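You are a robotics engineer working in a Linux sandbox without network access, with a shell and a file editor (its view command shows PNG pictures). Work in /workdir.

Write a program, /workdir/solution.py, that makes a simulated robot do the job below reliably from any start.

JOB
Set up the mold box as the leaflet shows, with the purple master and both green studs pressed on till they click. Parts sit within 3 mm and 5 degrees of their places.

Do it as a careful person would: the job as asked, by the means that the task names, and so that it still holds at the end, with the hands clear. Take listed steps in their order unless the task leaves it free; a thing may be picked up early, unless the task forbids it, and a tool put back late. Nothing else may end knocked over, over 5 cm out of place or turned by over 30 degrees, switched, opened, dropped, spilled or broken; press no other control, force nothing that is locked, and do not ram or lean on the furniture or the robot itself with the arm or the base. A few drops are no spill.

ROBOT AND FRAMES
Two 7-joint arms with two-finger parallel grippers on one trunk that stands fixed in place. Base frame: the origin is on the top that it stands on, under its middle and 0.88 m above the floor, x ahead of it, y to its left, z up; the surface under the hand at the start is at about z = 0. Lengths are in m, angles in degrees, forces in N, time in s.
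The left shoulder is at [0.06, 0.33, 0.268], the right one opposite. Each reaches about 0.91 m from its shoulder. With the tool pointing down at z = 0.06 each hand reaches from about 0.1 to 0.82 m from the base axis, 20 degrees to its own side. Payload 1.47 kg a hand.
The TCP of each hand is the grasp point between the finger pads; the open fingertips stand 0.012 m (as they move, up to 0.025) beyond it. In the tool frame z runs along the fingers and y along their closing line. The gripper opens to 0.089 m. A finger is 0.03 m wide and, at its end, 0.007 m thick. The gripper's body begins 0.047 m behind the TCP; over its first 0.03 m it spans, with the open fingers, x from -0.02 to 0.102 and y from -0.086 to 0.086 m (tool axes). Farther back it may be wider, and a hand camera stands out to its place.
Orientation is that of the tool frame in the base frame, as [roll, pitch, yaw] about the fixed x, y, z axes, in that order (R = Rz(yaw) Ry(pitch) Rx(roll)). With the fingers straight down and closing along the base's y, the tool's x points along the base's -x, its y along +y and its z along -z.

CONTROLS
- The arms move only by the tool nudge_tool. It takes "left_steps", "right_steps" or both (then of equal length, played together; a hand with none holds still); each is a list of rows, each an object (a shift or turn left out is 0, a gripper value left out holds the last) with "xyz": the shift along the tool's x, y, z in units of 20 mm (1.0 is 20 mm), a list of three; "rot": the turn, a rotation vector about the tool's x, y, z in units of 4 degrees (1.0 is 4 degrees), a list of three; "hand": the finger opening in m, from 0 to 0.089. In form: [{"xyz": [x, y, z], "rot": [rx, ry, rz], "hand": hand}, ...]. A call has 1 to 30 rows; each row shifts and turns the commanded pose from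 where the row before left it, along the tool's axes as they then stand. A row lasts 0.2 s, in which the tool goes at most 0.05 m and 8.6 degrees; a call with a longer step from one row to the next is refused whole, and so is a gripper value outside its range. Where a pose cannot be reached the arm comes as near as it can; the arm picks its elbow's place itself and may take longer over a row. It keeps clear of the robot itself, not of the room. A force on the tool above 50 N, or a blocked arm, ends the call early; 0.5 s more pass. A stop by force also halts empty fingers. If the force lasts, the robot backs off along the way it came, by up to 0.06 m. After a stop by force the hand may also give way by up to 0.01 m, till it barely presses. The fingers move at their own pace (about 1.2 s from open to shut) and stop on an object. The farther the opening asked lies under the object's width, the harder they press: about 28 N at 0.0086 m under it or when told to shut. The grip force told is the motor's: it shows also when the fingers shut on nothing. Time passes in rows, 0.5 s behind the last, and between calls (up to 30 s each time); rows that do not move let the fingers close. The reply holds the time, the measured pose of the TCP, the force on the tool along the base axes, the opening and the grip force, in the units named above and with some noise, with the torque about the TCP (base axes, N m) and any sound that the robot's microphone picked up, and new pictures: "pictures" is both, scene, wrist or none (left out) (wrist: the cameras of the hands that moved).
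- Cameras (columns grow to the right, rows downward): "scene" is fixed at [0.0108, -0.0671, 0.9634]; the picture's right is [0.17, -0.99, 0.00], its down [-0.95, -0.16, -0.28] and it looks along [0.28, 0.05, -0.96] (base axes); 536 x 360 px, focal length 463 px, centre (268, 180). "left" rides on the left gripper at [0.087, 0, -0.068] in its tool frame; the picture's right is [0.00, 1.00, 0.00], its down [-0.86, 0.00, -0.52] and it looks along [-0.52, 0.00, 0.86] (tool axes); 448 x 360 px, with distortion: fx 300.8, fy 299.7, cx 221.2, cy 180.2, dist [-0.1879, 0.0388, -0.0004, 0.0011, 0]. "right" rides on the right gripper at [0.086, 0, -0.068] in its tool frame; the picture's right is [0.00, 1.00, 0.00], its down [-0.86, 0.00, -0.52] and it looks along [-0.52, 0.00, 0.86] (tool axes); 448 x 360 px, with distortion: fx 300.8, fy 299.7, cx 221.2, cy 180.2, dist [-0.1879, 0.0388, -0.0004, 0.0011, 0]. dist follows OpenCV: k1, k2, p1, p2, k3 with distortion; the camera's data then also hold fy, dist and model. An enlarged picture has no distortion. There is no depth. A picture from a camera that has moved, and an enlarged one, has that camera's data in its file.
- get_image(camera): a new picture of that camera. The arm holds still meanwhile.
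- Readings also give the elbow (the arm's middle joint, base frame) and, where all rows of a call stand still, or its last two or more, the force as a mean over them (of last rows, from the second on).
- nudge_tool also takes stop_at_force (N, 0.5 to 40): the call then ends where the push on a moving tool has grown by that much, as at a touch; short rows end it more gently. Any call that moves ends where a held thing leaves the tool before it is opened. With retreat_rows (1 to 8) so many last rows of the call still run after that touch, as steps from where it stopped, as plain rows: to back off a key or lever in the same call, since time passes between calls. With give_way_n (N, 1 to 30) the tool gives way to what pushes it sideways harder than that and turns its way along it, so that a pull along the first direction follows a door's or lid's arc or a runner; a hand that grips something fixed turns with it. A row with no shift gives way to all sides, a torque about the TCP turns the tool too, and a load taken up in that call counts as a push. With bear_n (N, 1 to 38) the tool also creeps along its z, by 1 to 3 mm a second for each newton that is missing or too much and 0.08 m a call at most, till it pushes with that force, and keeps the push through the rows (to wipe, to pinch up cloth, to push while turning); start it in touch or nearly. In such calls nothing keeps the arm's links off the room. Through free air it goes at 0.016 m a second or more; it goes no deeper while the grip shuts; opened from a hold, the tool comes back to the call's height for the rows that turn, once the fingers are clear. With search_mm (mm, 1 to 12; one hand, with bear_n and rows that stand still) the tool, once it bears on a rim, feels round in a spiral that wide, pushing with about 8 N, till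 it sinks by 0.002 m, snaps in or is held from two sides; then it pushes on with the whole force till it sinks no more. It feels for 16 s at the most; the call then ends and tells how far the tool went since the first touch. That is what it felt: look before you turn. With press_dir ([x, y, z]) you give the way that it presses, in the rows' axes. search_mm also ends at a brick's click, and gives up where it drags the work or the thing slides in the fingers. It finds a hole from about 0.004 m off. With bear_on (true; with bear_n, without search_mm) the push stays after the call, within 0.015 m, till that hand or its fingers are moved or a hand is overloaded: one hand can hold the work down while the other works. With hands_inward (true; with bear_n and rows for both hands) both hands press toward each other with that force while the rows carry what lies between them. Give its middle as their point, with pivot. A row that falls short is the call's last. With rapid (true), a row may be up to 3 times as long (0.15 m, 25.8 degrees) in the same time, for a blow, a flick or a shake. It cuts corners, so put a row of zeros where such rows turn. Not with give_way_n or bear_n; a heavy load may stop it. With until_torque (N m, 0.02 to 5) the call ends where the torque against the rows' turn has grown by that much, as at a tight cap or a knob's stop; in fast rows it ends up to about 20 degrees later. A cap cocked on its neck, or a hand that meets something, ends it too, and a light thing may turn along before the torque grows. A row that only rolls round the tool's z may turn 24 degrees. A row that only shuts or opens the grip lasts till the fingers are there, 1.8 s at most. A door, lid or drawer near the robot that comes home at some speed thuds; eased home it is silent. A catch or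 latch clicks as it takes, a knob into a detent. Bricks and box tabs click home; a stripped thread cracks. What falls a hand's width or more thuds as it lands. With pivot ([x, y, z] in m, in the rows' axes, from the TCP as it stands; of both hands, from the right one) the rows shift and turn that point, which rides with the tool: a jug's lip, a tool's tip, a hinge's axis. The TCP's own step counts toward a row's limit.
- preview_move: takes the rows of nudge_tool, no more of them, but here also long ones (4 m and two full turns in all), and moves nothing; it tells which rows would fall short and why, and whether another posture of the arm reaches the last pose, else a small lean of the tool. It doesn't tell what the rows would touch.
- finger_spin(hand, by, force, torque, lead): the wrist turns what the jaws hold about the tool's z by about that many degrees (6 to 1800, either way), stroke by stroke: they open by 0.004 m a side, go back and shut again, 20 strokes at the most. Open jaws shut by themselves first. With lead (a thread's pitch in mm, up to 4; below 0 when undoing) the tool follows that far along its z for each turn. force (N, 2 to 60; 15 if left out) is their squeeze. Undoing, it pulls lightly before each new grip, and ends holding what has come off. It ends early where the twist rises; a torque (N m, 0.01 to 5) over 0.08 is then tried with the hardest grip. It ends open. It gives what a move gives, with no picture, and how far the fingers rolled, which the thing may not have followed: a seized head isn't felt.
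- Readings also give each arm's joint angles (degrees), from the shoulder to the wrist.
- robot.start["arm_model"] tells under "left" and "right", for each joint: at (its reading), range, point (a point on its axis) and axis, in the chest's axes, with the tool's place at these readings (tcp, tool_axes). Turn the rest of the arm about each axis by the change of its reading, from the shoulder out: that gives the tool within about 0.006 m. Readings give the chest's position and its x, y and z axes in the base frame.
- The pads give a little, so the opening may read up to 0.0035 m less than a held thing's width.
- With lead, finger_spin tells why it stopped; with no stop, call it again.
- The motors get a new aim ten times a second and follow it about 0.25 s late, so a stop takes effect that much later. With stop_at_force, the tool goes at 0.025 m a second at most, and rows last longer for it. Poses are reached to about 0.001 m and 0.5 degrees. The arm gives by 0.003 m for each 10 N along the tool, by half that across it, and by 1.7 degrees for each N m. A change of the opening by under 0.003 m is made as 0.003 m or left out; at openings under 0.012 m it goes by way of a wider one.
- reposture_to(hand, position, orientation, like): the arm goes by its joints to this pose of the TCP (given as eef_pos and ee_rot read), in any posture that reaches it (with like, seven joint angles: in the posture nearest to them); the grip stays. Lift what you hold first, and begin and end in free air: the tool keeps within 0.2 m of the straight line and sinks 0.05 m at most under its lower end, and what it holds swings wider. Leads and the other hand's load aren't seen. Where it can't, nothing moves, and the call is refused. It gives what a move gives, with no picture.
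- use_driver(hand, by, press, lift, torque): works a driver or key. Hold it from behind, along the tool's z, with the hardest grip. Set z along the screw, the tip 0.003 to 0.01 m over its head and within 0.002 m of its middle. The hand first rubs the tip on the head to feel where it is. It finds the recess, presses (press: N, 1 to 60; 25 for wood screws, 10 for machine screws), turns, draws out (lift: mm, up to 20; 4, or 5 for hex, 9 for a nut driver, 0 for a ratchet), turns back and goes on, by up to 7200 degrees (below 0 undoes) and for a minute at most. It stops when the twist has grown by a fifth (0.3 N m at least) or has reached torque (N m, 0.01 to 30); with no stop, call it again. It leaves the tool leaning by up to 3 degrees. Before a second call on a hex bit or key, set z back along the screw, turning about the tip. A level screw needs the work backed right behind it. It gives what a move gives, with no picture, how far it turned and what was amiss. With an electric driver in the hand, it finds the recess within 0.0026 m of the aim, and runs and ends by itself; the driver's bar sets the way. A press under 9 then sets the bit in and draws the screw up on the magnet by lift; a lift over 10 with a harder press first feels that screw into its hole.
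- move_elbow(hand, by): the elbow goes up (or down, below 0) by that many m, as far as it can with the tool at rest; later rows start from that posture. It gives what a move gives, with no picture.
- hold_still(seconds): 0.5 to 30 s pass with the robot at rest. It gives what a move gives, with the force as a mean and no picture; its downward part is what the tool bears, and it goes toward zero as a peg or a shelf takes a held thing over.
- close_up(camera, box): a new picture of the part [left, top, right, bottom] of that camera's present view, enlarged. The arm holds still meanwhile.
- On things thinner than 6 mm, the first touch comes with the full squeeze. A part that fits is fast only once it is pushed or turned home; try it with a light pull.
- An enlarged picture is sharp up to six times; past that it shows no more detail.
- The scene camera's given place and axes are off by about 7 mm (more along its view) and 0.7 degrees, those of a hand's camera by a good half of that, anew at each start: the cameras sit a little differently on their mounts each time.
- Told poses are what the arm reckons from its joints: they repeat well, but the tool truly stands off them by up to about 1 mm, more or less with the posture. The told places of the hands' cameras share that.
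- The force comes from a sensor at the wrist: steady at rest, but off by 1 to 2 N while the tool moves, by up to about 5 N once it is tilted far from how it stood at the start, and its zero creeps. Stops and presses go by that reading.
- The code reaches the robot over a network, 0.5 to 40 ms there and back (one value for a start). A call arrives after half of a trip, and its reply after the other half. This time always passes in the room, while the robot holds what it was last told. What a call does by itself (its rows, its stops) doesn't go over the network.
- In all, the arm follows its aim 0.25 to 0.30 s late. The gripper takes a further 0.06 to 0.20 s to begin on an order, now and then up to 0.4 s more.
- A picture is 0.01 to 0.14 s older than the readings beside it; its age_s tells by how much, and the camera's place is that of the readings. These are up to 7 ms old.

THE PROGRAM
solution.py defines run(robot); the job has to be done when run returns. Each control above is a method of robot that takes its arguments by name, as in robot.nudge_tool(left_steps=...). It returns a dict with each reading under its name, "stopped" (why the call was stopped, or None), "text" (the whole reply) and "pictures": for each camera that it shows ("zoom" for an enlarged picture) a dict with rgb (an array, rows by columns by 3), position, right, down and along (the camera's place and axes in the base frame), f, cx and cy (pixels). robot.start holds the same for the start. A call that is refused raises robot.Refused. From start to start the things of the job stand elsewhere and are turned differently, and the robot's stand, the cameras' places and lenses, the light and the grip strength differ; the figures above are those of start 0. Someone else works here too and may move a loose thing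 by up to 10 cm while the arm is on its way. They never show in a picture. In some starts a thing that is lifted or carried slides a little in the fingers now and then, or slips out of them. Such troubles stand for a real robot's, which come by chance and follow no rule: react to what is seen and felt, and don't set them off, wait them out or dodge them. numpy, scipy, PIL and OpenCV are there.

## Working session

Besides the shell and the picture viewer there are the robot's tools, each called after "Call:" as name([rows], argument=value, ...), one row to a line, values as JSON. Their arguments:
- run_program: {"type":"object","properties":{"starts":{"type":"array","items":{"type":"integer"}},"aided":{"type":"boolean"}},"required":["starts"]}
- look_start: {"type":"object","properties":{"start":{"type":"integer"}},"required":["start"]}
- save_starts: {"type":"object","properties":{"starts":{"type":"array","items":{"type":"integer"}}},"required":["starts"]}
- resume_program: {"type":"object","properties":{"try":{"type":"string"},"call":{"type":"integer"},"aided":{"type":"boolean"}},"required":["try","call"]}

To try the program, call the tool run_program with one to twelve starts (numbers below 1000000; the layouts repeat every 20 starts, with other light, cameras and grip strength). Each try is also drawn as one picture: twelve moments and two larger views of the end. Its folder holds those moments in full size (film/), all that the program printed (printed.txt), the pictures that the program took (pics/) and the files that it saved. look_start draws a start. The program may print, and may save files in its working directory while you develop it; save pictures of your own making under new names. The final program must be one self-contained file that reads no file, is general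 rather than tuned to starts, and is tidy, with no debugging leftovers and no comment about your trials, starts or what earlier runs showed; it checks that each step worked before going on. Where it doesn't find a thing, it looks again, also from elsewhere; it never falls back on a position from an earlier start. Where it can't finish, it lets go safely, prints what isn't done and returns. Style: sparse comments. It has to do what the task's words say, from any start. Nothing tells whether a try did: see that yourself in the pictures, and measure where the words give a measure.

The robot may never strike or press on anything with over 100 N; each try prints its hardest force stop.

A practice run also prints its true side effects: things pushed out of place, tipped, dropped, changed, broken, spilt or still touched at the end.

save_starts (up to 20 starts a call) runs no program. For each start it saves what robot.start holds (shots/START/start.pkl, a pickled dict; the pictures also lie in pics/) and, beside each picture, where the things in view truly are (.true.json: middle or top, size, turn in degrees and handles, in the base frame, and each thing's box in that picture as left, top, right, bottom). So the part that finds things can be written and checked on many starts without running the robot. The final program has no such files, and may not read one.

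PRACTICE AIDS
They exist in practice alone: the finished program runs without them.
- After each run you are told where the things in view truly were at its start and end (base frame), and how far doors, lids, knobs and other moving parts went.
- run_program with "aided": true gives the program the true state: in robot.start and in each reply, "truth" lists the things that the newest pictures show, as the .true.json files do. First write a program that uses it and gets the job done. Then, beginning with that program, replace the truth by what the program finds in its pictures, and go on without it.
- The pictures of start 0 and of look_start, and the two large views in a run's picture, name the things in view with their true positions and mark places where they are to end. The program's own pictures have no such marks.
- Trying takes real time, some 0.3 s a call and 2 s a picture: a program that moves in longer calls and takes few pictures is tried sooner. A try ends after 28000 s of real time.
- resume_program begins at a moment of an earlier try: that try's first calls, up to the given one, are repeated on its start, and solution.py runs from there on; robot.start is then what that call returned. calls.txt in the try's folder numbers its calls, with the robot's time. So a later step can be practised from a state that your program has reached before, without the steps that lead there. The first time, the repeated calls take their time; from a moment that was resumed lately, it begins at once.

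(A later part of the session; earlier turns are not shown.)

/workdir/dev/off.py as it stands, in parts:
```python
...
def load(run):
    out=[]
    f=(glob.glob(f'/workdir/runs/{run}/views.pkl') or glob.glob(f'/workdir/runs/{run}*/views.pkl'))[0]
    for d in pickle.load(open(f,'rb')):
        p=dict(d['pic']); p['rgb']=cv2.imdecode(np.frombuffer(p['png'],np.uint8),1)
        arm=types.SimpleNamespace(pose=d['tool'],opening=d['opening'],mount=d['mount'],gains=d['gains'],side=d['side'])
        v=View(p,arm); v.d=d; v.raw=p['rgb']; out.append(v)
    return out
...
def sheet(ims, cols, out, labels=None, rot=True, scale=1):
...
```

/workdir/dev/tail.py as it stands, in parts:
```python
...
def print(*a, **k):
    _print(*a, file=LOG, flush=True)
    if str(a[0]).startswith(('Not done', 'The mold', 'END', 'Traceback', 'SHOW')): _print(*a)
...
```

```bash
cd /workdir/dev; cat src/4_bench.py
```

```text
class Bench:
    """What is known of the work place, and the moves that look at it."""

    def __init__(self, robot):
        self.link = Link(robot)
        self.arms = left, right = Arm(self.link, 'left'), Arm(self.link, 'right')
        left.other, right.other = right, left
        self.arm = right
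        self.board, self.base = None, None
        self.parts, self.cleats, self.views = [], [], []

    def loose(self, kind):
        return [part for part in self.parts if part.kind == kind and part.seat is None and part is not self.arm.held]

    def room(self):
        return STAND + ([block(pose(), (0.47, 1), (-2, 2), (0.42, 2))] if self.board is None else room_solids(self.board))

    def airspace(self):
        return self.room() + [block(pose(), (-2, 2), (-2, 2), (-1, CLUTTER_TOP))]

    def things(self, without=None):
        solids = [part.solid() for part in self.parts if part is not without and part is not self.arm.held]
        solids += self.cleats
        if self.base is not None:
            solids.append(block(self.base, (-BASE_HALF, BASE_HALF), (-BASE_HALF, BASE_HALF), (-BASE_HEIGHT, 0)))
            solids += [solid(self.base @ pose((x, y, 0)), (0.004, 0.004, PIN_HEIGHT), 0.004) for x, y in ((0, 0), *STUD_PINS)]
        return solids

    def obstacles(self, without=None):
        board = [] if self.board is None else [solid(self.board, (*BOARD_HALF, BOARD_TOP))]
        return self.room() + self.things(without) + board + [block(pose(), (-2, 2), (-2, 2), (-1, 0))]

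    def lift(self, arm):
        """Raises a hand, with what it holds, above everything on the board."""
        spheres = arm.tool_spheres()
        lowest = np.min(carry(arm.aim, spheres[:, :3])[:, 2] - spheres[:, 3])
        if lowest < CLUTTER_TOP + 0.004:
            arm.rise(arm.aim[2, 3] + CLUTTER_TOP + 0.012 - lowest, 0.012)

    def park(self, arm):
        if np.abs(arm.joints - arm.REST).max() > 0.3:
            self.lift(arm)
            arm.travel(arm.REST, self.airspace())

    def reach(self, options, arms=None):
        """Takes the fittest arm to the start of the best of some (path, bonus) and tells which that is."""
        paths, bonus = [path for path, _ in options], np.array([extra for _, extra in options])
        choices = []
        for arm in (arms or self.arms) if options else ():
            postures, merit = arm.postures(paths, self.obstacles(), arm.REST)
            own_side = np.clip(paths[0][0][1, 3] / 0.1, -1, 1) * (1 if arm.side == 'left' else -1)
            merit = merit + bonus + 0.15 * own_side + 0.1 * (arm is self.arm)
            choices += [(merit[i], i, arm, postures[i]) for i in np.flatnonzero(np.isfinite(merit))]
        problem = Unreachable('out of reach')
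        for _, i, arm, q in sorted(choices, key=lambda choice: -choice[0])[:5]:
            if self.board is not None:
                self.park(arm.other)
            self.lift(arm)
            self.arm = arm
            try:
                arm.travel(q, self.airspace(), paths[i][0])
                return i
            except Unreachable as error:
                problem = error
        raise problem

    def overview(self, point, slant=0, headings=(180, 0, 90, -90), arms=None, distance=0.35):
        """A wide picture of a point, along a line that leans by about `slant` toward one of the headings."""
        offset = CAMERA + turn('y', -SIGHT_ANGLE) @ (0, 0, distance)
        self.reach([([tool_at(point, heading, SIGHT_ANGLE - slant - more, offset)], -0.1 * i - more / 30)
                    for i, heading in enumerate(headings) for more in (0, 10)], arms)
        return self.arm.look()

    def in_front(self, point):
        x, y = point[:2] - self.board[:2, 3]
        return x < 0.125 and -0.44 < y < 0.5

    def note_parts(self, view):
        """Adds the loose parts that a wide picture shows and forgets those that are gone from their places."""
        for kind, half in HALF.items():
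            found = []
            for place, area, outline in view.blobs(kind, BOARD_TOP + half[2]):
                if not self.in_front(place):
                    continue
                if kind not in WALLS:
                    if 0.3 < area / (4 * half[0] * half[2]) < 3:
                        found.append(pose(place))
                elif area > 4e-4:
                    T, misfit = fit_wall(kind, view, outline, place)
                    if misfit < 1.2:
                        found.append(T)
            for part in [part for part in self.parts if part.kind == kind]:
                gaps = [np.linalg.norm(T[:2, 3] - part.p[:2]) for T in found]
                if gaps and min(gaps) < 0.02:
                    found.pop(int(np.argmin(gaps)))
                elif part in self.loose(kind) and view.lacks(part, self.things(part)):
                    self.parts.remove(part)
            self.parts += [Part(kind, T) for T in found]

    def note_base(self, view, near=None):
        """Updates the base from a picture and gives the dots found, if any."""
        prior = self.base if near is None else near
        z = BOARD_TOP + BASE_HEIGHT if prior is None else prior[2, 3]
        windows = [(np.r_[view.eye[:2], z], 0.28)]
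        if prior is not None:
            windows.insert(0, (prior[:3, 3], 0.085))
        for centre, half in windows:
            dots = [dot for dot in find_dots(view, centre, half) if dot[1][0] < self.board[0, 3] + 0.135]
            guess, matched = match_dots(dots, prior)
            if matched:
                self.place_base(fit_base([(view, matched)], guess)[0])
                return matched
        return None

    def place_base(self, T):
        for part in self.parts:
            if part.seat is not None:
                part.T = T @ part.seat
        self.base = T

    def scan(self, x, y, *how):
        view = self.overview(carry(self.board, (x, y, BOARD_TOP)), *how)
        if self.arm.calibrated:
            self.note_parts(view)
        if self.base is None:
            self.note_base(view)
        return view

    def search(self, found, near):
        """Looks over the table, place by place, until `found` holds."""
        spots = [(0, 0), (0, 0.24), (0, -0.24), (0, 0.22, 22, (-90, -70, -110)), (0, -0.22, 22, (90, 70, 110)),
                 (-0.1, 0.12), (-0.1, -0.12), (0.04, 0.11, 20), (0.04, -0.11, 20), (-0.05, 0.34), (-0.05, -0.34),
                 (0, 0.3, 15, (90, 45, 135, 0)), (0, -0.3, 15, (-90, -45, -135, 0))]
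        spots.sort(key=lambda spot: np.linalg.norm(carry(self.board, (*spot[:2], 0))[:2] - near[:2]))
        for spot in spots:
            if found():
                break
            with contextlib.suppress(Unreachable):
                self.scan(*spot)
        return bool(found())

    def all_known(self):
        return all(sum(part.kind == kind for part in self.parts) >= count for kind, count in COUNT.items())

    def find_board(self):
        self.views = []
        for x, y in ((0.27, -0.06), (0.22, -0.15), (0.3, -0.12)):
            self.views.append(self.overview((x, y, 0), arms=self.arms[1:], distance=0.46))
            self.board = fit_board(self.views)
            if self.board is not None:
                break
        else:
            raise GiveUp('the board was not found')
        self.note_base(self.views[-1])
        self.views += [self.scan(0, -0.24), self.scan(0, 0.24)]
        self.board = fit_board(self.views, self.board)

    def find_parts(self):
        self.board = fit_board(self.views, self.board)
        for view in self.views[-2:]:
            self.note_parts(view)
        for side in (-1, 1):
            self.scan(0, 0.22 * side, 22, [heading * side for heading in (-90, -70, -110)])
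        self.search(self.all_known, self.board[:3, 3])
        self.cleats = [solid(at_height(part.T, 0.01), (0.031, 0.0095, 0.01)) for part in self.parts if part.kind in WALLS]

    def need_base(self):
        if not self.search(lambda: self.base is not None, self.arm.pose[:3, 3]):
            raise GiveUp('the base was not found')

    def measure_base(self):
        """Measures the base from where the hand stands and tells whether it is still about where it was."""
        before, view = self.base, self.arm.look()
        if not self.note_base(view):
            self.base = None
            self.need_base()
            return False
        return np.linalg.norm(self.base[:3, 3] - before[:3, 3]) < 0.012 and np.abs(self.base - before).max() < 0.15

    def calibrate(self, arm):
        """Finds how the camera truly sits on the hand, from the base's dots seen from all sides."""
        self.need_base()
        sightings = []
        for side, z, aside in ((180, 0.125, -0.035), (90, 0.125, 0.035), (0, 0.125, -0.035), (-90, 0.125, 0.035),
                               (0, 0.23, 0), (180, 0.23, 0)):
            before = self.base
            try:
                self.reach([([tool_at((*before[:2, 3], z), side + d, 0, (0, aside, 0))], -abs(d) / 60)
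                            for d in (0, -20, 20, -40, 40)], [arm])
            except Unreachable:
                continue
            view = arm.look()
            matched = self.note_base(view)
            if matched:
                sightings.append((view, matched))
        if len(sightings) < 4:
            self.base = None
            raise Setback('too few views of the base')
        base, mount, misfit = fit_base(sightings, at_height(self.base, BOARD_TOP + BASE_HEIGHT), arm.mount)
        if misfit > 0.001:
            raise Setback('the base moved while it was measured')
        arm.mount, arm.calibrated = mount, True
        self.place_base(base)

    def outline(self, part):
        """An enlarged picture of a part from where the hand stands, the part's tangent planes and its rough place."""
        view = self.arm.look(part.p, 0.018 + max(HALF[part.kind]))
        for other in self.parts:
            if other.kind == part.kind and other is not part:
                view.blank_out(other)
        blobs = [blob for blob in view.blobs(part.kind, part.p[2]) if blob[1] > HALF[part.kind][1] * HALF[part.kind][2]]
        place, _, outline = min(blobs, key=lambda blob: np.linalg.norm(blob[0] - part.p), default=(None, None, None))
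        if place is not None and np.linalg.norm(place - part.p) < 0.012 + 0.5 * HALF[part.kind][0]:
            planes = view.tangents(outline, place, self.things(part))
            if len(planes) > 14:
                return view, planes, place
        self.parts.remove(part)
        self.note_parts(self.arm.look())
        raise Setback(f'the {NAMES[part.kind]} is not where it was')

    def inspect(self, part):
        """Measures the full pose of the master or a stud from two sides."""
        planes, views, used, arms = [], [], [], None
        radius = HALF[part.kind][0]
        rim = part.p + np.array([(radius * math.cos(a), radius * math.sin(a), 0) for a in np.arange(0, 6, 0.78)])
        for _ in range(2):
            headings = [h for h in range(0, 360, 15) if all(abs(wrap(h - u)) >= 75 for u in used)]
            hovers = [tool_at((*part.p[:2], max(0.125, part.p[2] + 0.085)), h) for h in headings]
            shown = [np.mean(sight_gap(carry(T, CAMERA), rim, self.things(part)) > 0.002) for T in hovers]
            used.append(headings[self.reach([([T], 2 * share) for T, share in zip(hovers, shown)], arms)])
            arms = [self.arm]
            view, seen, place = self.outline(part)
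            part.T = pose(place, part.T[:3, :3])
            planes.append(seen)
            views.append(view)
        planes = np.vstack(planes)
        starts = [np.eye(3), turn('x', 180)] + [turn('yz', (90, a)) for a in range(0, 360, 45)]
        part.T, misfit = fit_round(part.kind, planes, part.p, starts)[0]
        if abs(tilt_of(part.T) - 90) > 50:
            # Seen from above, both ends have nearly the same outline; only the hole tells them apart.
            inverted = np.mean([view.hole_shade(part) for view in views]) < 0.72
            if inverted != (tilt_of(part.T) > 90):
                part.T, misfit = fit_round(part.kind, planes, part.p, [part.T[:3, :3] @ turn('x', 180)])[0]
        if misfit > 1.5:
            self.parts.remove(part)
            raise Setback(f'that was no {NAMES[part.kind]}')
        part.T = settled(part)

    def refine(self, part):
        """Measures, from where the hand stands, a part that rests as it did."""
        _, planes, _ = self.outline(part)
        start = part.T
        turning = 5 if tilt_of(start) > 45 or part.kind in WALLS else 1e-3
        part.T, misfit = fit_outline(part.kind, planes, lambda x: pose(start[:3, 3] + (x[0], x[1], 0), turn('z', x[2]) @ start[:3, :3]),
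                                     (0.01, 0.01, turning))
        if misfit > 1.5 or np.linalg.norm(part.p - start[:3, 3]) > 0.012:
            raise Setback(f'the {NAMES[part.kind]} does not rest as it did')

    def inspect_wall(self, part):
        """Measures a standing wall from its side, where both of its ends show alike."""
        along = azimuth(part.T[:3, 0])
        self.reach([([tool_at((*part.p[:2], 0.165), along + side + d, tilt)], -abs(d) / 40 - abs(tilt) / 30)
                    for side in (90, -90) for d in (0, -25, 25) for tilt in (0, -15, 12)])
        self.refine(part)
```

```bash
cd /workdir/dev; cat src/5_job.py; cat tail.py
```

```text
class Job(Bench):
    """Handles the parts."""

    def pick(self, part, ways):
        """Takes a part from above. A way is (heading, where along the tool's x the part is to sit, bonus)."""
        wall = part.kind in WALLS
        tip = part.bottom + TIP_HEIGHT[part.kind]
        near = [s for s in self.obstacles(part) if s[0][2, 3] + np.abs(s[0][2, :3]) @ s[1] > tip - 0.001]
        grasps = []
        for (heading, offset, bonus), tilt in itertools.product(ways, (0, -18, 18) if wall else (0,)):
            width = np.ptp(carry(part.T, OUTLINES[part.kind]) @ turn('z', heading)[:, 1])
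            T = tool_at((*part.p[:2], tip), heading, tilt, (offset, 0, tip_reach(width)))
            for spare in (0.018, 0.011, 0.006):
                spheres = np.vstack([BODY_SPHERES, finger_spheres(width + spare)])
                gap = np.min(distance(near, carry(T, spheres[:, :3])) - spheres[:, 3])
                if gap > 0.003 or (spare < 0.01 and gap > 0.0005):
                    grasps.append((bonus - abs(tilt) / 15 + min(gap, 0.008) / 0.02 + 20 * spare, T, width, width + spare))
                    break
        grasps = sorted(grasps, key=lambda grasp: -grasp[0])[:24]
        hover = max(0.125, tip + (0.12 if wall else 0.06))
        _, T, width, opening = grasps[self.reach([([at_height(T, hover), T], bonus) for bonus, T, _, _ in grasps])]
        arm, before = self.arm, part.T
        arm.grip(opening)
        self.refine(part)
        if wall:
            # Seen end on, a wall shows its place along its length less well than it did from the side.
            slip = (part.p - before[:3, 3]) @ part.T[:3, 0]
            if abs(slip) > 0.004:
                raise Setback(f'the {NAMES[part.kind]} has moved')
            part.T = part.T @ pose((-slip, 0, 0))
        T = part.T @ np.linalg.inv(before) @ T
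        arm.go(at_height(T, hover - 0.01))
        arm.go(T, 0.005, stop=5)
        arm.grip(0)
        if abs(arm.opening - width) > 0.0035:
            arm.grip(opening)
            raise Setback(f'the fingers missed the {NAMES[part.kind]}')
        arm.held, arm.in_hand = part, between_pads(part.kind, np.linalg.inv(arm.pose) @ part.T)
        self.lift(arm)

    def tool_for(self, T):
        return T @ np.linalg.inv(self.arm.in_hand)

    def let_go(self, spare):
        arm = self.arm
        arm.held.T = arm.pose @ arm.in_hand
        arm.held = None
        arm.grip(min(0.089, arm.opening + spare))

    def above(self, T):
        """The tool pose straight over T from which the hand and its load clear everything on the board."""
        spheres = self.arm.tool_spheres()
        lowest = np.min(carry(T, spheres[:, :3])[:, 2] - spheres[:, 3])
        return moved(T, (0, 0, max(0.02, CLUTTER_TOP + 0.012 - lowest)))

    def set_down(self, places, tilts):
        """Puts the held part down at the best of some (point, heading, bonus), with the tool tilted."""
        arm, options = self.arm, []
        part = arm.held
        for (point, heading, bonus), (tilt, extra) in itertools.product(places, tilts):
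            T = tool_at(point, heading, tilt, arm.in_hand[:3, 3])
            T = moved(T, (0, 0, point[2] - Part(part.kind, T @ arm.in_hand).bottom))
            options.append(([self.above(T), T], bonus + extra))
        T = options[self.reach(options, [arm])][0][1]
        arm.go(moved(T, (0, 0, 0.012)), 0.005, stop=6)
        if not arm.slide(moved(T, (0, 0, -0.012)), 0.001, stop=2.5):
            raise Setback(f'nothing bore the {NAMES[part.kind]}')
        self.let_go(0.016)
        self.lift(arm)

    def free_spots(self, part, count=4):
        """The clearest places on the board, each with its merit."""
        grid = np.array([(x, y, BOARD_TOP) for x in np.arange(-0.06, 0.041, 0.02) for y in np.arange(-0.16, 0.161, 0.02)])
        spots = carry(self.board, grid)
        gap = distance(self.things(part) + self.room(), spots + (0, 0, 0.01))
        gap = np.minimum(gap, BOARD_HALF[0] - np.abs(grid[:, 0]))
        merit = np.minimum(gap, 0.055) / 0.02 - 2 * np.linalg.norm(spots - part.p, axis=1)
        return [(spots[i], merit[i]) for i in np.argsort(-merit)[:count]]

    def put_aside(self):
        """Puts the held master or stud on a clear place, with its top toward the robot."""
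        axis = self.arm.in_hand[:3, 2]
        heading = 180 + azimuth(axis)
        self.set_down([(spot, heading + d, merit - abs(d) / 200) for spot, merit in self.free_spots(self.arm.held)
                       for d in (0, -45, 45, -90, 90, 180)], [(0, 0)])

    def turn_up(self, part):
        """One move that brings the master or a stud nearer to upright, or to where that can be done."""
        tilt, toward = tilt_of(part.T), azimuth(part.T[:3, 2])
        lying, any_turn = abs(tilt - 90) < 20, range(0, 360, 15)
        if tilt > 45:
            with contextlib.suppress(Unreachable):
                self.pick(part, [(toward + d, -0.005, 0) for d in (any_turn if tilt > 170 else [0])])
        if not self.arm.held:
            turns = any_turn if tilt < 8 or tilt > 170 else (0, 180, 90, -90) if part.kind == 'stud' else (0, 180)
            self.pick(part, [(toward + d, offset, 0.5 * abs(math.cos(math.radians(d))) - 40 * abs(offset))
                             for d in turns for offset in (0, -0.005, 0.005, -0.009, 0.009)])
            self.put_aside()
        elif part.kind == 'stud' and lying:
            # The seated master is the one support that leaves room for a nearly level hand.
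            top = self.base[:3, 3] + (0, 0, 2 * HALF['master'][2])
            self.set_down([(top + turn('z', h) @ (0.003, 0, 0), h, 0) for h in range(0, 360, 20)], [(75, 0), (68, -0.5)])
            part.T = pose(top + (0, 0, HALF['stud'][2]))
        else:
            self.set_down([(spot, h, merit) for spot, merit in self.free_spots(part) for h in range(0, 360, 45)],
                          [(65, 0), (56, -0.3)])

    def hover_over_base(self, targets, bonus=lambda choice: 0):
        """Takes the hand over the best of the paths `targets()`, measures the base from there and gives that path."""
        for _ in range(4):
            self.need_base()
            paths = targets()
            hovers = [self.above(path[0]) if self.arm.held else at_height(path[0], 0.125) for path in paths]
            choice = self.reach([([hover, *path], bonus(i)) for i, (hover, path) in enumerate(zip(hovers, paths))],
                                [self.arm] if self.arm.held else None)
            if self.measure_base():
                path = targets()[choice]
                self.arm.go(at_height(path[0], self.arm.aim[2, 3] - 0.004))
                return path
        raise Setback('the base does not stay in its place')

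    def centre_base(self):
        """Draws an overhanging base onto the board, so that it cannot tip under a push."""
        self.need_base()
        local = carry(np.linalg.inv(self.board), self.base[:3, 3])[:2]
        need = np.clip(local, 0.045 - BOARD_HALF, BOARD_HALF - 0.045) - local
        if np.linalg.norm(need) < 0.006:
            return
        shift = self.board[:3, :2] @ need
        crowned = any(part.seat is not None for part in self.parts)
        width, tip = (0.038, 0.014) if crowned else (0.008, 0.002)

        def paths():
            grasps = [tool_at(self.base[:3, 3] + (0, 0, tip + tip_reach(width)), azimuth(shift) + d)
                      for d in (90, -90, 60, -60, 120, -120)]
            return [[T, moved(T, shift)] for T in grasps]

        start, end = self.hover_over_base(paths, lambda choice: 0.3 * (choice < 2))
        arm = self.arm
        arm.grip(width + 0.012)
        arm.go(start, 0.005, stop=5)
        arm.grip(0)
        if abs(arm.opening - width) < 0.003:
            arm.slide(end, 0.003, stop=15)
            self.place_base(moved(self.base, arm.pose[:3, 3] - start[:3, 3]))
        arm.grip(width + 0.012)
        arm.rise(0.125)
        if not self.measure_base() or np.linalg.norm(self.base[:2, 3] - end[:2, 3]) > 0.01:
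            raise Setback('the base did not come along')

    def put_on_pin(self, part, seat):
        """Carries the upright master or stud onto its pin."""
        def outward():
            return azimuth(self.base[:3, :3] @ seat[:3, 3])

        if part.kind == 'master':
            self.pick(part, [(h, 0, 0) for h in range(0, 360, 15)])
        else:
            self.pick(part, [(h, offset, -abs(wrap(h - outward() - flip)) / 300)
                             for h in range(0, 360, 15) for offset, flip in ((-0.003, 0), (0.003, 180))])
        arm = self.arm

        def paths():
            # A stud is held toward the master, so that the fingers pass beside it.
            headings = range(0, 360, 30) if part.kind == 'master' else [outward() + 180 * (arm.in_hand[0, 3] > 0)]
            return [[tool_at((self.base @ seat)[:3, 3], heading, 0, arm.in_hand[:3, 3])] for heading in headings]

        T, = self.hover_over_base(paths)
        arm.go(moved(T, (0, 0, PIN_HEIGHT + 0.005)), 0.005, stop=5)
        borne = arm.slide(moved(T, (0, 0, -0.004)), 0.0015, stop=5)
        for _ in range(2):
            if borne and arm.pose[2, 3] > T[2, 3] + 0.0035:
                arm.feel_for_hole()
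        if not borne or arm.pose[2, 3] > T[2, 3] + 0.0035:
            raise Setback(f'the {NAMES[part.kind]} did not go onto its pin')
        self.let_go(0.009)

    def press_home(self, part, seat):
        """Presses on the top of a part on its pin with shut fingers, until it has clicked."""
        arm = self.arm
        needed = 1 + sum(other.seat is not None for other in self.parts if other.kind not in WALLS)
        if self.link.clicks < needed:
            top = (*part.p[:2], self.base[2, 3] + 2 * HALF[part.kind][2])
            T = tool_at(top, azimuth(arm.aim[:3, 0]), 0, (np.sign(arm.in_hand[0, 3]) * 0.004, 0, tip_reach(0)))
            arm.go(moved(T, (0, 0, 0.014)), 0.01)
            arm.grip(0)
            if not arm.slide(moved(T, (0, 0, -0.004)), 0.002, stop=4) or arm.pose[2, 3] > T[2, 3] + 0.005:
                raise Setback(f'the {NAMES[part.kind]} is not on its pin')
        for force, preload in ((20, 0), (38, 0), (38, 0.004), (38, 0.007)):
            if self.link.clicks < needed:
                if preload:
                    arm.slide(moved(arm.aim, (0, 0, -preload)), 0.002)
                arm.slide(moved(arm.aim, (0, 0, -0.03)), 0.001, stop=force)
        self.lift(arm)
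        if self.link.clicks < needed:
            raise Setback(f'the {NAMES[part.kind]} did not click')
        part.T, part.seat = self.base @ seat, seat

    def nearest_loose(self, kind):
        if not self.search(lambda: self.loose(kind), self.arm.pose[:3, 3]):
            raise GiveUp(f'no loose {NAMES[kind]} was found')
        return min(self.loose(kind), key=lambda part: np.linalg.norm(part.p - self.base[:3, 3]))

    def fit_on_pin(self, kind, spot):
        seat = pose((*spot, HALF[kind][2]))
        self.centre_base()
        for _ in range(6):
            part = self.nearest_loose(kind)
            self.inspect(part)
            if tilt_of(part.T) < 8:
                self.put_on_pin(part, seat)
                return self.press_home(part, seat)
            self.turn_up(part)
        raise Setback(f'the {NAMES[kind]} could not be stood up')

    def lower_wall(self, T, free_height):
        """Lowers the held wall toward the tool pose T, feeling sideways where it sticks."""
        arm = self.arm
        arm.go(moved(T, (0, 0, free_height + 0.004)), 0.005, stop=5)
        for step in RINGS:
            goal = moved(T, (*step, 0))
            if any(step):
                arm.slide(at_height(goal, arm.pose[2, 3] + 0.003))
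            borne = arm.slide(moved(goal, (0, 0, -0.005)), 0.002, stop=7)
            if arm.pose[2, 3] < T[2, 3] + 0.003:
                return borne
        return False

    def fit_wall(self, kind, groove):
        seat = level(groove[0], groove[1], HALF[kind][2] - GROOVE_DEPTH, groove[2])
        self.centre_base()
        part = self.nearest_loose(kind)
        self.inspect_wall(part)
        along = azimuth(part.T[:3, 0])
        self.pick(part, [(along, 0, 0), (along + 180, 0, 0)])
        T, = self.hover_over_base(lambda: [[self.tool_for(self.base @ seat @ level(0, 0, 0, flip))] for flip in (0, 180)])
        if not self.lower_wall(T, GROOVE_DEPTH if kind == 'blue' else 2 * HALF[kind][2]):
            raise Setback(f'the {NAMES[kind]} did not go into its groove')
        self.let_go(0.01)
        part.T, part.seat = self.base @ seat, seat
        self.arm.rise(0.17, 0.012)
        self.measure_base()

    def recover(self, setback):
        arm = self.arm
        where = arm.pose[:3, 3]
        if isinstance(setback, Slipped):
            self.parts.remove(setback.part)
        self.lift(arm)
        if arm.held and arm.held.kind in WALLS:
            raise GiveUp('holding')
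        if arm.held:
            self.put_aside()
        if arm.calibrated and self.cleats:
            self.search(self.all_known, where)

    def attempt(self, step, *arguments):
        setback = None
        for _ in range(8):
            try:
                if setback:
                    self.recover(setback)
                return step(*arguments)
            except Setback as trouble:
                print('Setback:', trouble)
                setback = trouble
        raise GiveUp('too many setbacks')

    def work(self):
        self.attempt(self.find_board)
        for arm in self.arms:
            self.attempt(self.calibrate, arm)
        self.attempt(self.find_parts)
        self.attempt(self.fit_on_pin, 'master', (0, 0))
        for spot in STUD_PINS:
            self.attempt(self.fit_on_pin, 'stud', spot)
        for kind in WALLS:
            for groove in GROOVES[kind]:
                self.attempt(self.fit_wall, kind, groove)
        self.park(self.arm)


def run(robot):
    job = Job(robot)
    try:
        job.work()
        print('The mold box is set up.')
    except GiveUp as reason:
        print('Not done:', reason)


# ======== development tail ========
import pickle, time, traceback, sys
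_print = print
LOG, MOVES = open('log.txt', 'w'), open('moves.txt', 'w')
def print(*a, **k):
    _print(*a, file=LOG, flush=True)
    if str(a[0]).startswith(('Not done', 'The mold', 'END', 'Traceback', 'SHOW')): _print(*a)
np.set_printoptions(precision=4, suppress=True, linewidth=200)
DEV = dict(views=[], truth={}, calls=0, t0=time.process_time(), job=None, tag='')
TN = {'master': 'paperweight master', 'stud': 'locating stud', 'blue': 'blue wall', 'orange': 'orange wall', 'base': 'grooved base'}
def _near(kind, p):
    c = [t for t in DEV['truth'].get('now', []) if t['name'] == TN[kind]]
    if not c: return 'no truth'
    t = min(c, key=lambda t: np.linalg.norm(np.array(t['centre'])[:2] - p[:2]))
    e = (p - t['centre']) * 1000
    if kind == 'base': e[2] -= 5
    return 'err %s true %s yaw %d tilt %d' % (e.round(1), t['centre'], t['yaw'], t['tilt'])
_call = Link.call
def call(self, name, **kw):
    DEV['calls'] += 1
    try:
        r = _call(self, name, **kw)
    except Setback as e:
        h = kw.get('hand', 'right')
        print('      #%d REFUSED' % DEV['calls'], str(e)[:200], {k: np.round(v, 3).tolist() if isinstance(v, list) and k != h + '_steps' and 'steps' not in k else v for k, v in kw.items() if 'steps' not in k}, 'from', self.readings[h + '_joint angles'], self.readings[h + '_eef_pos'])
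        raise
    if 'truth' in r and r.get('pictures'): DEV['truth']['now'] = r['truth']
    ex = [l[:170] for l in r['text'].split('\n') if l and not l.startswith(('left', 'right', 'chest', 'clock', 'truth', 'picture', 'scene', 'zoom', 'head pan', 'stops so far'))]
    ex = [l for l in ex if 'changed by as much' not in l]
    if ex and name not in ('get_image', 'close_up'): print('      #%d' % DEV['calls'], name, ex)
    h = kw.get('hand') or ('left' if 'left_steps' in kw else 'right')
    if 'left_eef_pos' in r: _print(DEV['calls'], name, h, r[h + '_eef_pos'], r[h + '_ee_rot'], r[h + '_joint angles'], r[h + '_force'], r[h + '_grip_width'], np.round(kw['like']).tolist() if 'like' in kw else (len(kw.get(h + '_steps', [])), kw.get('stop_at_force')), r['stopped'] and r['stopped'][:60], file=MOVES, flush=True)
    if r.get('pictures'): DEV['pic'] = list(r['pictures'].values())[0]
    return r
Link.call = call
_vinit = View.__init__
def vinit(self, picture, arm):
    _vinit(self, picture, arm)
    p = dict(picture); p['png'] = cv2.imencode('.png', p.pop('rgb'))[1].tobytes()
    j = DEV['job']
    DEV['views'].append(dict(pic=p, call=DEV['calls'], side=arm.side, tool=arm.pose, opening=arm.opening, mount=arm.mount, gains=arm.gains, truth=DEV['truth'].get('now'),
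        held=arm.held.kind if arm.held else None, in_hand=arm.in_hand, tag=[f.name for f in traceback.extract_stack()[-7:-2]], base=j.base, board=j.board, parts=[(q.kind, q.T, q.seat) for q in j.parts]))
View.__init__ = vinit
def _wrap(cls, name, after=None, before=None):
    f = getattr(cls, name)
    def g(self, *a, **k):
        if before: before(self, *a, **k)
        r = f(self, *a, **k)
        if after: after(self, r, *a, **k)
        return r
    g.__name__ = name
    setattr(cls, name, g)
def _pp(part): return '%s %s tilt %.0f az %.0f | %s' % (part.kind, part.p, tilt_of(part.T), azimuth(part.T[:3, 0 if part.kind in WALLS else 2]), _near(part.kind, part.p))
_fo = fit_outline
def fit_outline(*a):
    r = _fo(*a); DEV['misfit'] = r[1]; DEV['n'] = len(a[1]); return r
_fr = fit_round
def fit_round(*a):
    r = _fr(*a); print('    fits', [(round(m, 2), int(tilt_of(T)), int(azimuth(T[:3, 2]))) for T, m in r[:6]][::2], 'n', len(a[1]), 'z', r[0][0][2, 3].round(4)); return r
_fb = fit_base
def fit_base(*a):
    r = _fb(*a); DEV['bfit'] = (r[2], [len(m) for _, m in a[0]]); return r
_wrap(Bench, 'find_parts', lambda s, r: print('survey board', s.board[:2, 3], round(azimuth(s.board[:3, 0]), 1), 'base', None if s.base is None else s.base[:3, 3], [(p.kind, _near(p.kind, p.p)[4:22]) for p in s.parts]))
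_wrap(Bench, 'calibrate', lambda s, r, arm: print('calibrated', arm.side, (arm.mount[:3, 3] * 1000).round(1), Rotation.from_matrix(arm.mount[:3, :3]).as_rotvec(degrees=True).round(2), '%.2f' % (DEV['bfit'][0] * 1000), DEV['bfit'][1], _near('base', s.base[:3, 3])))
_wrap(Bench, 'measure_base', lambda s, r: print('  base', s.base[:3, 3], round(azimuth(s.base[:3, 0]), 1), '%.2f' % (DEV['bfit'][0] * 1000), DEV['bfit'][1], _near('base', s.base[:3, 3])))
def _held(s, r):
    a = s.arm
    if a.held:
        c = [t for t in DEV['truth'].get('now', []) if t['name'] == TN[a.held.kind]]
        E = a.pose @ a.in_hand
        if c:
            t = min(c, key=lambda t: np.linalg.norm(np.array(t['centre']) - E[:3, 3]))
            print('  HELD', a.held.kind, 'true-exp(tool)', (a.pose[:3, :3].T @ (t['centre'] - E[:3, 3]) * 1000).round(1), 'tilt', t['tilt'], 'exp %.0f' % tilt_of(E), 'w', a.opening, 'gf', a.reading('gripper_force'))
        else: print('  HELD', a.held.kind, 'not in view', a.opening)
def _held2(s, r):
    _held(s, r)
    a = s.arm
    if a.held: a.look((a.pose @ a.in_hand @ [0.055 * np.sign(a.in_hand[0, 0]) * (a.held.kind in WALLS), 0, 0, 1])[:3], 0.03)
    else:
        for q in s.parts:
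            if q.seat is not None and q.kind in WALLS: print('   seated', q.kind, _near(q.kind, q.p))
_wrap(Bench, 'measure_base', _held2)
_hs = View.hole_shade
def hs(self, part):
    r = _hs(self, part); print('    shade %.2f' % r); return r
View.hole_shade = hs
_wrap(Bench, 'inspect', lambda s, r, p: print('  inspect', s.arm.side, _pp(p)))
_wrap(Bench, 'refine', lambda s, r, p: print('  refine %.2f n%d' % (DEV['misfit'], DEV['n']), _pp(p)))
_wrap(Job, 'pick', lambda s, r, p, *a, **k: print('  picked #%d' % DEV['calls'], s.arm.side, 'head %.0f' % azimuth(s.arm.pose[:3, 0]), 'w', s.arm.opening, 'in_hand', s.arm.in_hand[:3, 3], 'q', np.degrees(s.arm.joints).round()))
_wrap(Job, 'let_go', None, lambda s, *a, **k: print('  let go #%d' % DEV['calls'], s.arm.pose[:3, 3], 'part', (s.arm.pose @ s.arm.in_hand)[:3, 3], 'head %.0f' % azimuth(s.arm.pose[:3, 0]), 'q', np.degrees(s.arm.joints).round()))
_wrap(Job, 'attempt', None, lambda s, step, *a: print('STEP #%d' % DEV['calls'], step.__name__, [x for x in a if not isinstance(x, Arm)], 't=%.0f cpu=%.0f' % (s.link.readings['clock'], time.process_time() - DEV['t0'])))
def _sl(s, r, T, step=0.03, stop=None):
    if r: print('      #%d touch' % DEV['calls'], stop, 'at', ((s.pose[:3, 3] - T[:3, 3]) * 1000).round(1))
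_wrap(Arm, 'slide', _sl)
_jinit = Bench.__init__
def jinit(self, robot):
    DEV['job'] = self; _jinit(self, robot)
Bench.__init__ = jinit
_run = run
def run(robot):
    try:
        _run(robot)
    except Exception:
        print(traceback.format_exc()[-900:].join(['Traceback ', '']))
    print('END calls', DEV['calls'], 'views', len(DEV['views']), 'cpu %.0f' % (time.process_time() - DEV['t0']))
    pickle.dump(DEV['views'], open('views.pkl', 'wb'))
```

```bash
cd /workdir; ls runs | tail -20; ls runs/016_start7 runs/016_start7/film; cat runs/016_start7/log.txt | cut -c1-220; cat dev/off.py dev/data.py dev/ed.py
```

```text
010_start12
010_start14
010_start18
010_start19
010_start2
010_start3
010_start4
010_start8
011_start3
012_start0
012_start5
012_start6
012_start7
013_start0
014_start5
015_start0
016_start1
016_start2
016_start4
016_start7
runs/016_start7:
calls.txt
film
film.png
log.txt
moves.txt
pics
printed.txt
solution.py
views.pkl

runs/016_start7/film:
00_0s.png
01_22s.png
02_39s.png
03_62s.png
04_80s.png
05_108s.png
06_130s.png
07_163s.png
08_195s.png
09_243s.png
10_289s.png
11_343s.png
STEP #0 find_board [] t=0 cpu=0
STEP #11 calibrate [] t=13 cpu=1
calibrated left [-2.5  1.3 -5.6] [ 0.65 -0.31  0.27] 0.15 [4, 4, 4, 4, 4, 4] err [-1.3 -0.3 -0. ] true [0.3, -0.01, 0.022] yaw -90 tilt 0
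STEP #26 calibrate [] t=35 cpu=2
calibrated right [-1.4  1.2  2.7] [ 0.15 -0.09 -0.06] 0.11 [4, 4, 4, 4, 4, 4] err [ 0.1 -0.1 -0. ] true [0.3, -0.01, 0.022] yaw -90 tilt 0
STEP #42 find_parts [] t=57 cpu=2
survey board [ 0.285 -0.013] 0.0 base [ 0.3001 -0.0101  0.027 ] [('master', '[ 0.5 -2.2  0. ] t'), ('stud', '[ 0.2 -3.2  2. ] t'), ('orange', '[-0.4 -7.1 -0. ] t'), ('stud', '[ 3.1  1.7 11. ] t'), ('blue', '[ 1.7 -1.4 -0
STEP #47 fit_on_pin ['master', (0, 0)] t=64 cpu=2
    fits [(0.22, 1, -150), (1.31, 73, -158), (1.38, 72, -88)] n 96 z 0.0233
    shade 1.00
    shade 1.00
  inspect left master [ 0.2229 -0.1552  0.023 ] tilt 0 az -0 | err [-1.1 -0.2  0. ] true [0.224, -0.155, 0.023] yaw -79 tilt 0
  refine 0.22 n48 master [ 0.2227 -0.1552  0.023 ] tilt 0 az 0 | err [-1.3 -0.2  0. ] true [0.224, -0.155, 0.023] yaw -79 tilt 0
  picked #59 left head -105 w 0.038 in_hand [ 0.0003 -0.      0.0218] q [ 44.  16.  30. 115. -10.  51. -26.]
  base [ 0.2987 -0.0101  0.0268] 180.0 0.02 [3] err [-1.3 -0.1 -0.2] true [0.3, -0.01, 0.022] yaw -90 tilt 0
  HELD master true-exp(tool) [-0.3 -0.1  0.5] tilt 0 exp 0 w 0.038 gf 27.9
      #65 touch 5 at [ 0.8 -0.1  5.4]
  let go #65 [ 0.2995 -0.0099  0.064 ] part [ 0.2995 -0.0103  0.0422] head -90 q [ 32.   7.  23. 140.  -5.  33. -32.]
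      #69 touch 4 at [0.1 0.  5.3]
      #70 touch 20 at [ 0.6 -0.2 29.9]
      #71 nudge_tool ['heard: snap']
      #71 touch 38 at [ 0.6 -0.5 29.1]
STEP #72 fit_on_pin ['stud', (0.025, -0.025)] t=103 cpu=3
    fits [(0.09, 88, -51), (0.09, 88, -51), (0.76, 75, 131)] n 96 z 0.0161
  inspect right stud [ 0.3352 -0.1024  0.016 ] tilt 90 az -52 | err [ 0.2 -0.4  0. ] true [0.335, -0.102, 0.016] yaw 40 tilt 90
  refine 0.05 n48 stud [ 0.3355 -0.1028  0.016 ] tilt 90 az -50 | err [ 0.5 -0.8  0. ] true [0.335, -0.102, 0.016] yaw 40 tilt 90
  picked #87 right head -50 w 0.0137 in_hand [-0.005   0.      0.0206] q [ 30. -12.   9. 149.   3.  43.  87.]
      #91 touch 2.5 at [ 0.  -0.1 13.4]
  let go #91 [ 0.2879 -0.0011  0.0795] part [ 0.3011 -0.0122  0.0672] head -40 q [ 71.  32.  13. 118. -55.  91. 158.]
    fits [(0.21, 2, -53), (1.39, 53, -13), (1.32, 123, 93)] n 96 z 0.0651
    shade 0.96
    shade 0.95
  inspect right stud [ 0.2964 -0.0092  0.064 ] tilt 0 az -0 | err [ 0.4 -0.2  0. ] true [0.296, -0.009, 0.064] yaw 130 tilt 0
  refine 0.18 n48 stud [ 0.2959 -0.0094  0.064 ] tilt 0 az 0 | err [-0.1 -0.4  0. ] true [0.296, -0.009, 0.064] yaw 130 tilt 0
  picked #105 right head -45 w 0.0141 in_hand [0.0027 0.     0.0186] q [ 61.  -4.  -7. 141.  -0.  43. 100.]
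  base [ 0.2996 -0.0102  0.0269] 179.8 0.04 [4] err [-0.4 -0.2 -0.1] true [0.3, -0.01, 0.022] yaw -90 tilt 0
  HELD stud true-exp(tool) [-0.4 -0.  -0.2] tilt 0 exp 0 w 0.0141 gf 28.0
      #111 touch 5 at [0.5 0.1 5.5]
  let go #111 [0.2733 0.0169 0.056 ] part [0.2751 0.015  0.0374] head -45 q [ 62.   6.  -3. 142.   1.  32. 103.]
      #115 touch 4 at [-0.   0.3  5.7]
      #116 nudge_tool ['heard: snap']
      #116 touch 20 at [ 0.2  0.7 28.8]
STEP #117 fit_on_pin ['stud', (-0.025, 0.025)] t=167 cpu=5
    fits [(0.72, 88, -19), (0.72, 88, -19), (0.72, 89, -19)] n 96 z 0.0091
  inspect right stud [0.1628 0.196  0.007 ] tilt 90 az -20 | err [-0.2  1.   0. ] true [0.163, 0.195, 0.007] yaw -111 tilt 90
  refine 0.26 n48 stud [0.163  0.1951 0.007 ] tilt 90 az -21 | err [0.  0.1 0. ] true [0.163, 0.195, 0.007] yaw -111 tilt 90
  picked #128 right head -21 w 0.0137 in_hand [ 0.0049 -0.      0.0198] q [ 69.  20.  11. 110.  -5.  50. 104.]
      #132 touch 2.5 at [ 0.6  0.2 11.8]
  let go #132 [0.2505 0.1072 0.0356] part [0.2456 0.1072 0.0158] head 180 q [  44.   21.   22.  127.  -14.   34. -104.]
    fits [(0.03, 89, 179), (0.03, 89, 179), (0.78, 102, -2)] n 96 z 0.0158
  inspect right stud [0.2459 0.1066 0.016 ] tilt 90 az 179 | err [-0.1 -0.4  0. ] true [0.246, 0.107, 0.016] yaw 90 tilt 90
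  refine 0.02 n48 stud [0.2458 0.1068 0.016 ] tilt 90 az 179 | err [-0.2 -0.2  0. ] true [0.246, 0.107, 0.016] yaw 90 tilt 90
  picked #145 right head 179 w 0.0137 in_hand [-0.0049  0.      0.0204] q [  39.   10.   30.  125.   -7.   46. -106.]
      #149 touch 2.5 at [ 0.2  0.3 12.6]
  let go #149 [ 0.3069 -0.0221  0.0786] part [ 0.2983 -0.0073  0.0664] head 120 q [  -9.   22.   29.  140.   66.   64. -154.]
    fits [(0.05, 1, 157), (0.08, 178, -21), (1.37, 55, -166)] n 96 z 0.0628
    shade 1.05
    shade 1.06
  inspect right stud [ 0.302  -0.0143  0.064 ] tilt 0 az 0 | err [-0.  -0.3  0. ] true [0.302, -0.014, 0.064] yaw 15 tilt 0
  refine 0.17 n48 stud [ 0.3017 -0.0138  0.064 ] tilt 0 az 0 | err [-0.3  0.2  0. ] true [0.302, -0.014, 0.064] yaw 15 tilt 0
  picked #163 right head 135 w 0.0137 in_hand [ 0.0028 -0.      0.0186] q [ 21.  -5.  31. 141.   4.  43. -85.]
  base [ 0.3012 -0.0106  0.0267] 179.7 0.02 [4] err [ 1.2 -0.6 -0.3] true [0.3, -0.01, 0.022] yaw -90 tilt 0
  HELD stud true-exp(tool) [-0.6 -0.4 -0.1] tilt 0 exp 0 w 0.0137 gf 28.2
      #169 touch 5 at [ 0.4 -0.   9.5]
      #170 nudge_tool ['the right tool went since the first touch: [-0.0005, -0.0002, -0.0054]', 'heard: snap', 'stopped in row 3 (right hand): it sank and bears again, or is held from two sides; the commanded pose is no
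  let go #170 [ 0.3279 -0.0377  0.0546] part [ 0.326  -0.0357  0.036 ] head 135 q [ 19.   6.  28. 144.  -5.  31. -84.]
STEP #172 fit_wall ['blue', (0.04, 0, 90)] t=249 cpu=7
  refine 1.28 n48 blue [0.2639 0.1859 0.036 ] tilt 0 az 179 | err [-1.1  0.9 -0. ] true [0.265, 0.185, 0.036] yaw 0 tilt 0
  refine 0.35 n48 blue [0.2624 0.1854 0.036 ] tilt 0 az 180 | err [-2.6  0.4 -0. ] true [0.265, 0.185, 0.036] yaw 0 tilt 0
  picked #181 right head 180 w 0.0061 in_hand [0.0002 0.     0.0278] q [ 33.  26.  41. 103. -20.  58. -98.]
  base [ 0.3007 -0.0101  0.0274] 179.9 0.06 [4] err [ 0.7 -0.1  0.4] true [0.3, -0.01, 0.022] yaw -90 tilt 0
  HELD blue true-exp(tool) [-1.5  0.7 -0.3] tilt 0 exp 0 w 0.0061 gf 27.1
      #188 touch 7 at [-0.1  0.3  4.5]
  let go #188 [ 0.2606 -0.0099  0.0757] part [ 0.2606 -0.0097  0.0479] head 90 q [ 22.  -2.  36. 147.   2.  34. -33.]
  base [ 0.3002 -0.0111  0.0269] 179.7 0.02 [4] err [ 0.2 -1.1 -0.1] true [0.3, -0.01, 0.022] yaw -90 tilt 0
   seated blue err [ 0.2  0.1 -0.1] true [0.26, -0.011, 0.048] yaw -90 tilt 0
STEP #191 fit_wall ['blue', (-0.04, 0, 90)] t=274 cpu=7
  refine 1.19 n48 blue [0.2627 0.2434 0.036 ] tilt 0 az 0 | err [-2.3 -1.6 -0. ] true [0.265, 0.245, 0.036] yaw 0 tilt 0
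  refine 0.22 n48 blue [0.2621 0.2446 0.036 ] tilt 0 az -0 | err [-2.9 -0.4 -0. ] true [0.265, 0.245, 0.036] yaw 0 tilt 0
  picked #206 right head 180 w 0.0061 in_hand [ 0.0001 -0.      0.028 ] q [  57.   32.   17.   88.  -10.   62. -103.]
  base [ 0.3003 -0.0101  0.027 ] 179.7 0.00 [2] err [ 0.3 -0.1  0. ] true [0.3, -0.01, 0.022] yaw -90 tilt 0
  HELD blue true-exp(tool) [-2.5  0.   4.6] tilt 0 exp 0 w 0.0061 gf 27.3
      #213 touch 7 at [-0.4 -0.2  9.5]
      #215 touch 7 at [-0.5 -0.   9.1]
      #217 touch 7 at [-0.   0.5  9. ]
      #219 touch 7 at [0.7 0.4 8.9]
      #221 touch 7 at [0.7 0.4 9. ]
      #223 touch 7 at [0.2 0.4 9.1]
      #225 touch 7 at [ 0.4 -0.3  9.2]
      #227 touch 7 at [-0.8  0.1  9.1]
      #229 touch 7 at [-0.7 -0.   9.6]
      #231 touch 7 at [0.2 0.3 9. ]
      #233 touch 7 at [0.5 0.2 9. ]
      #235 touch 7 at [ 0.8 -0.1  9.2]
      #237 touch 7 at [1.5 0.3 9.1]
      #239 touch 7 at [0.8 0.  9.1]
      #241 touch 7 at [-0.   0.2  9.1]
      #243 touch 7 at [-0.3  0.4  9. ]
      #245 touch 7 at [-0.8  0.8  9.1]
Setback: the blue wall did not go into its groove
Not done: holding
END calls 246 views 50 cpu 7
import sys, pickle, types, glob
sys.path.insert(0,'/workdir/dev')
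from main import *
np.set_printoptions(precision=4, suppress=True, linewidth=200)
def load(run):
    out=[]
    f=(glob.glob(f'/workdir/runs/{run}/views.pkl') or glob.glob(f'/workdir/runs/{run}*/views.pkl'))[0]
    for d in pickle.load(open(f,'rb')):
        p=dict(d['pic']); p['rgb']=cv2.imdecode(np.frombuffer(p['png'],np.uint8),1)
        arm=types.SimpleNamespace(pose=d['tool'],opening=d['opening'],mount=d['mount'],gains=d['gains'],side=d['side'])
        v=View(p,arm); v.d=d; v.raw=p['rgb']; out.append(v)
    return out
def draw(v, kinds=('master','stud','blue','orange'), fits=()):
    im=np.clip(v.rgb,0,255).astype(np.uint8).copy()
    im[~v.free]//=2
    for k in kinds:
        cs=cv2.findContours(colour_mask(v.rgb,k).astype(np.uint8),cv2.RETR_EXTERNAL,cv2.CHAIN_APPROX_NONE)[0]
        cv2.drawContours(im,cs,-1,(255,255,0),1)
    for k,T in fits:
        h=cv2.convexHull((v.pixels(carry(T,OUTLINES[k]))*16).astype(np.int32)); cv2.polylines(im,[h],True,(255,0,0),1,cv2.LINE_AA,4)
    return im
def sheet(ims, cols, out, labels=None, rot=True, scale=1):
    ims=[np.ascontiguousarray(i[::-1,::-1] if rot else i) for i in ims]
    H=max(i.shape[0] for i in ims); W=max(i.shape[1] for i in ims)
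    S=np.zeros((H*((len(ims)+cols-1)//cols),W*cols,3),np.uint8)
    for n,i in enumerate(ims):
        if labels: cv2.putText(i,str(labels[n]),(3,14),cv2.FONT_HERSHEY_SIMPLEX,0.5,(0,255,255),1)
        S[n//cols*H:n//cols*H+i.shape[0],n%cols*W:n%cols*W+i.shape[1]]=i
    if scale!=1: S=cv2.resize(S,None,fx=scale,fy=scale,interpolation=cv2.INTER_AREA)
    cv2.imwrite(out,S[...,::-1])
from off import *
def dataset(pat='010_start*'):
    out=[]
    for d in sorted(glob.glob('/workdir/runs/'+pat)):
        V=load(d.split('/')[-1]); i=0
        P=[v for v in V if 'part' in v.d]
        for a,b in zip(P[::2],P[1::2]): out.append((d.split('start')[-1],a.d['part'][0],a.d['part'][1],[a,b]))
    return out
G,A,V,B,J=['/workdir/dev/src/'+x for x in ('1_geometry.py','2_arm.py','3_vision.py','4_bench.py','5_job.py')]
def sub(f,a,b):
    s=open(f).read(); assert s.count(a)==1,(f,a,s.count(a)); open(f,'w').write(s.replace(a,b))
def between(f,a,b,new):
    s=open(f).read(); i=s.index(a); j=s.index(b,i+1) if b else len(s); open(f,'w').write(s[:i]+new+s[j:])
```

View /workdir/start0/pics/000_scene.png

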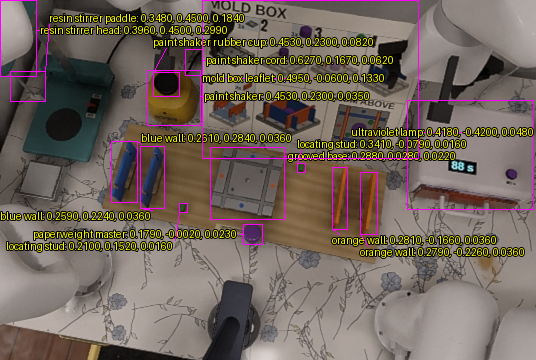

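```bash
cd /workdir/dev; cat > t1.py <<'E'
from off import *
V=load('016_start7')
for i,v in enumerate(V):
    if v.d['call']>170: print(i,v.d['call'],v.d['tag'][-3:],v.d['held'],v.rgb.shape)
S=[v for v in V if v.d['call']>170]
ims=[v.raw.copy() for v in S]
sheet(ims[:12],3,'/workdir/v/a.png',[v.d['call'] for v in S],rot=False)
E
python t1.py
```

```text
41 174 ['g', 'refine', 'outline'] None (358, 448, 3)
42 177 ['g', 'refine', 'outline'] None (358, 448, 3)
43 184 ['g', 'g', 'measure_base'] blue (360, 448, 3)
44 185 ['hover_over_base', 'g', '_held2'] blue (358, 448, 3)
45 191 ['g', 'g', 'measure_base'] None (360, 448, 3)
46 195 ['g', 'refine', 'outline'] None (358, 448, 3)
47 202 ['g', 'refine', 'outline'] None (358, 448, 3)
48 209 ['g', 'g', 'measure_base'] blue (360, 448, 3)
49 210 ['hover_over_base', 'g', '_held2'] blue (358, 448, 3)
```

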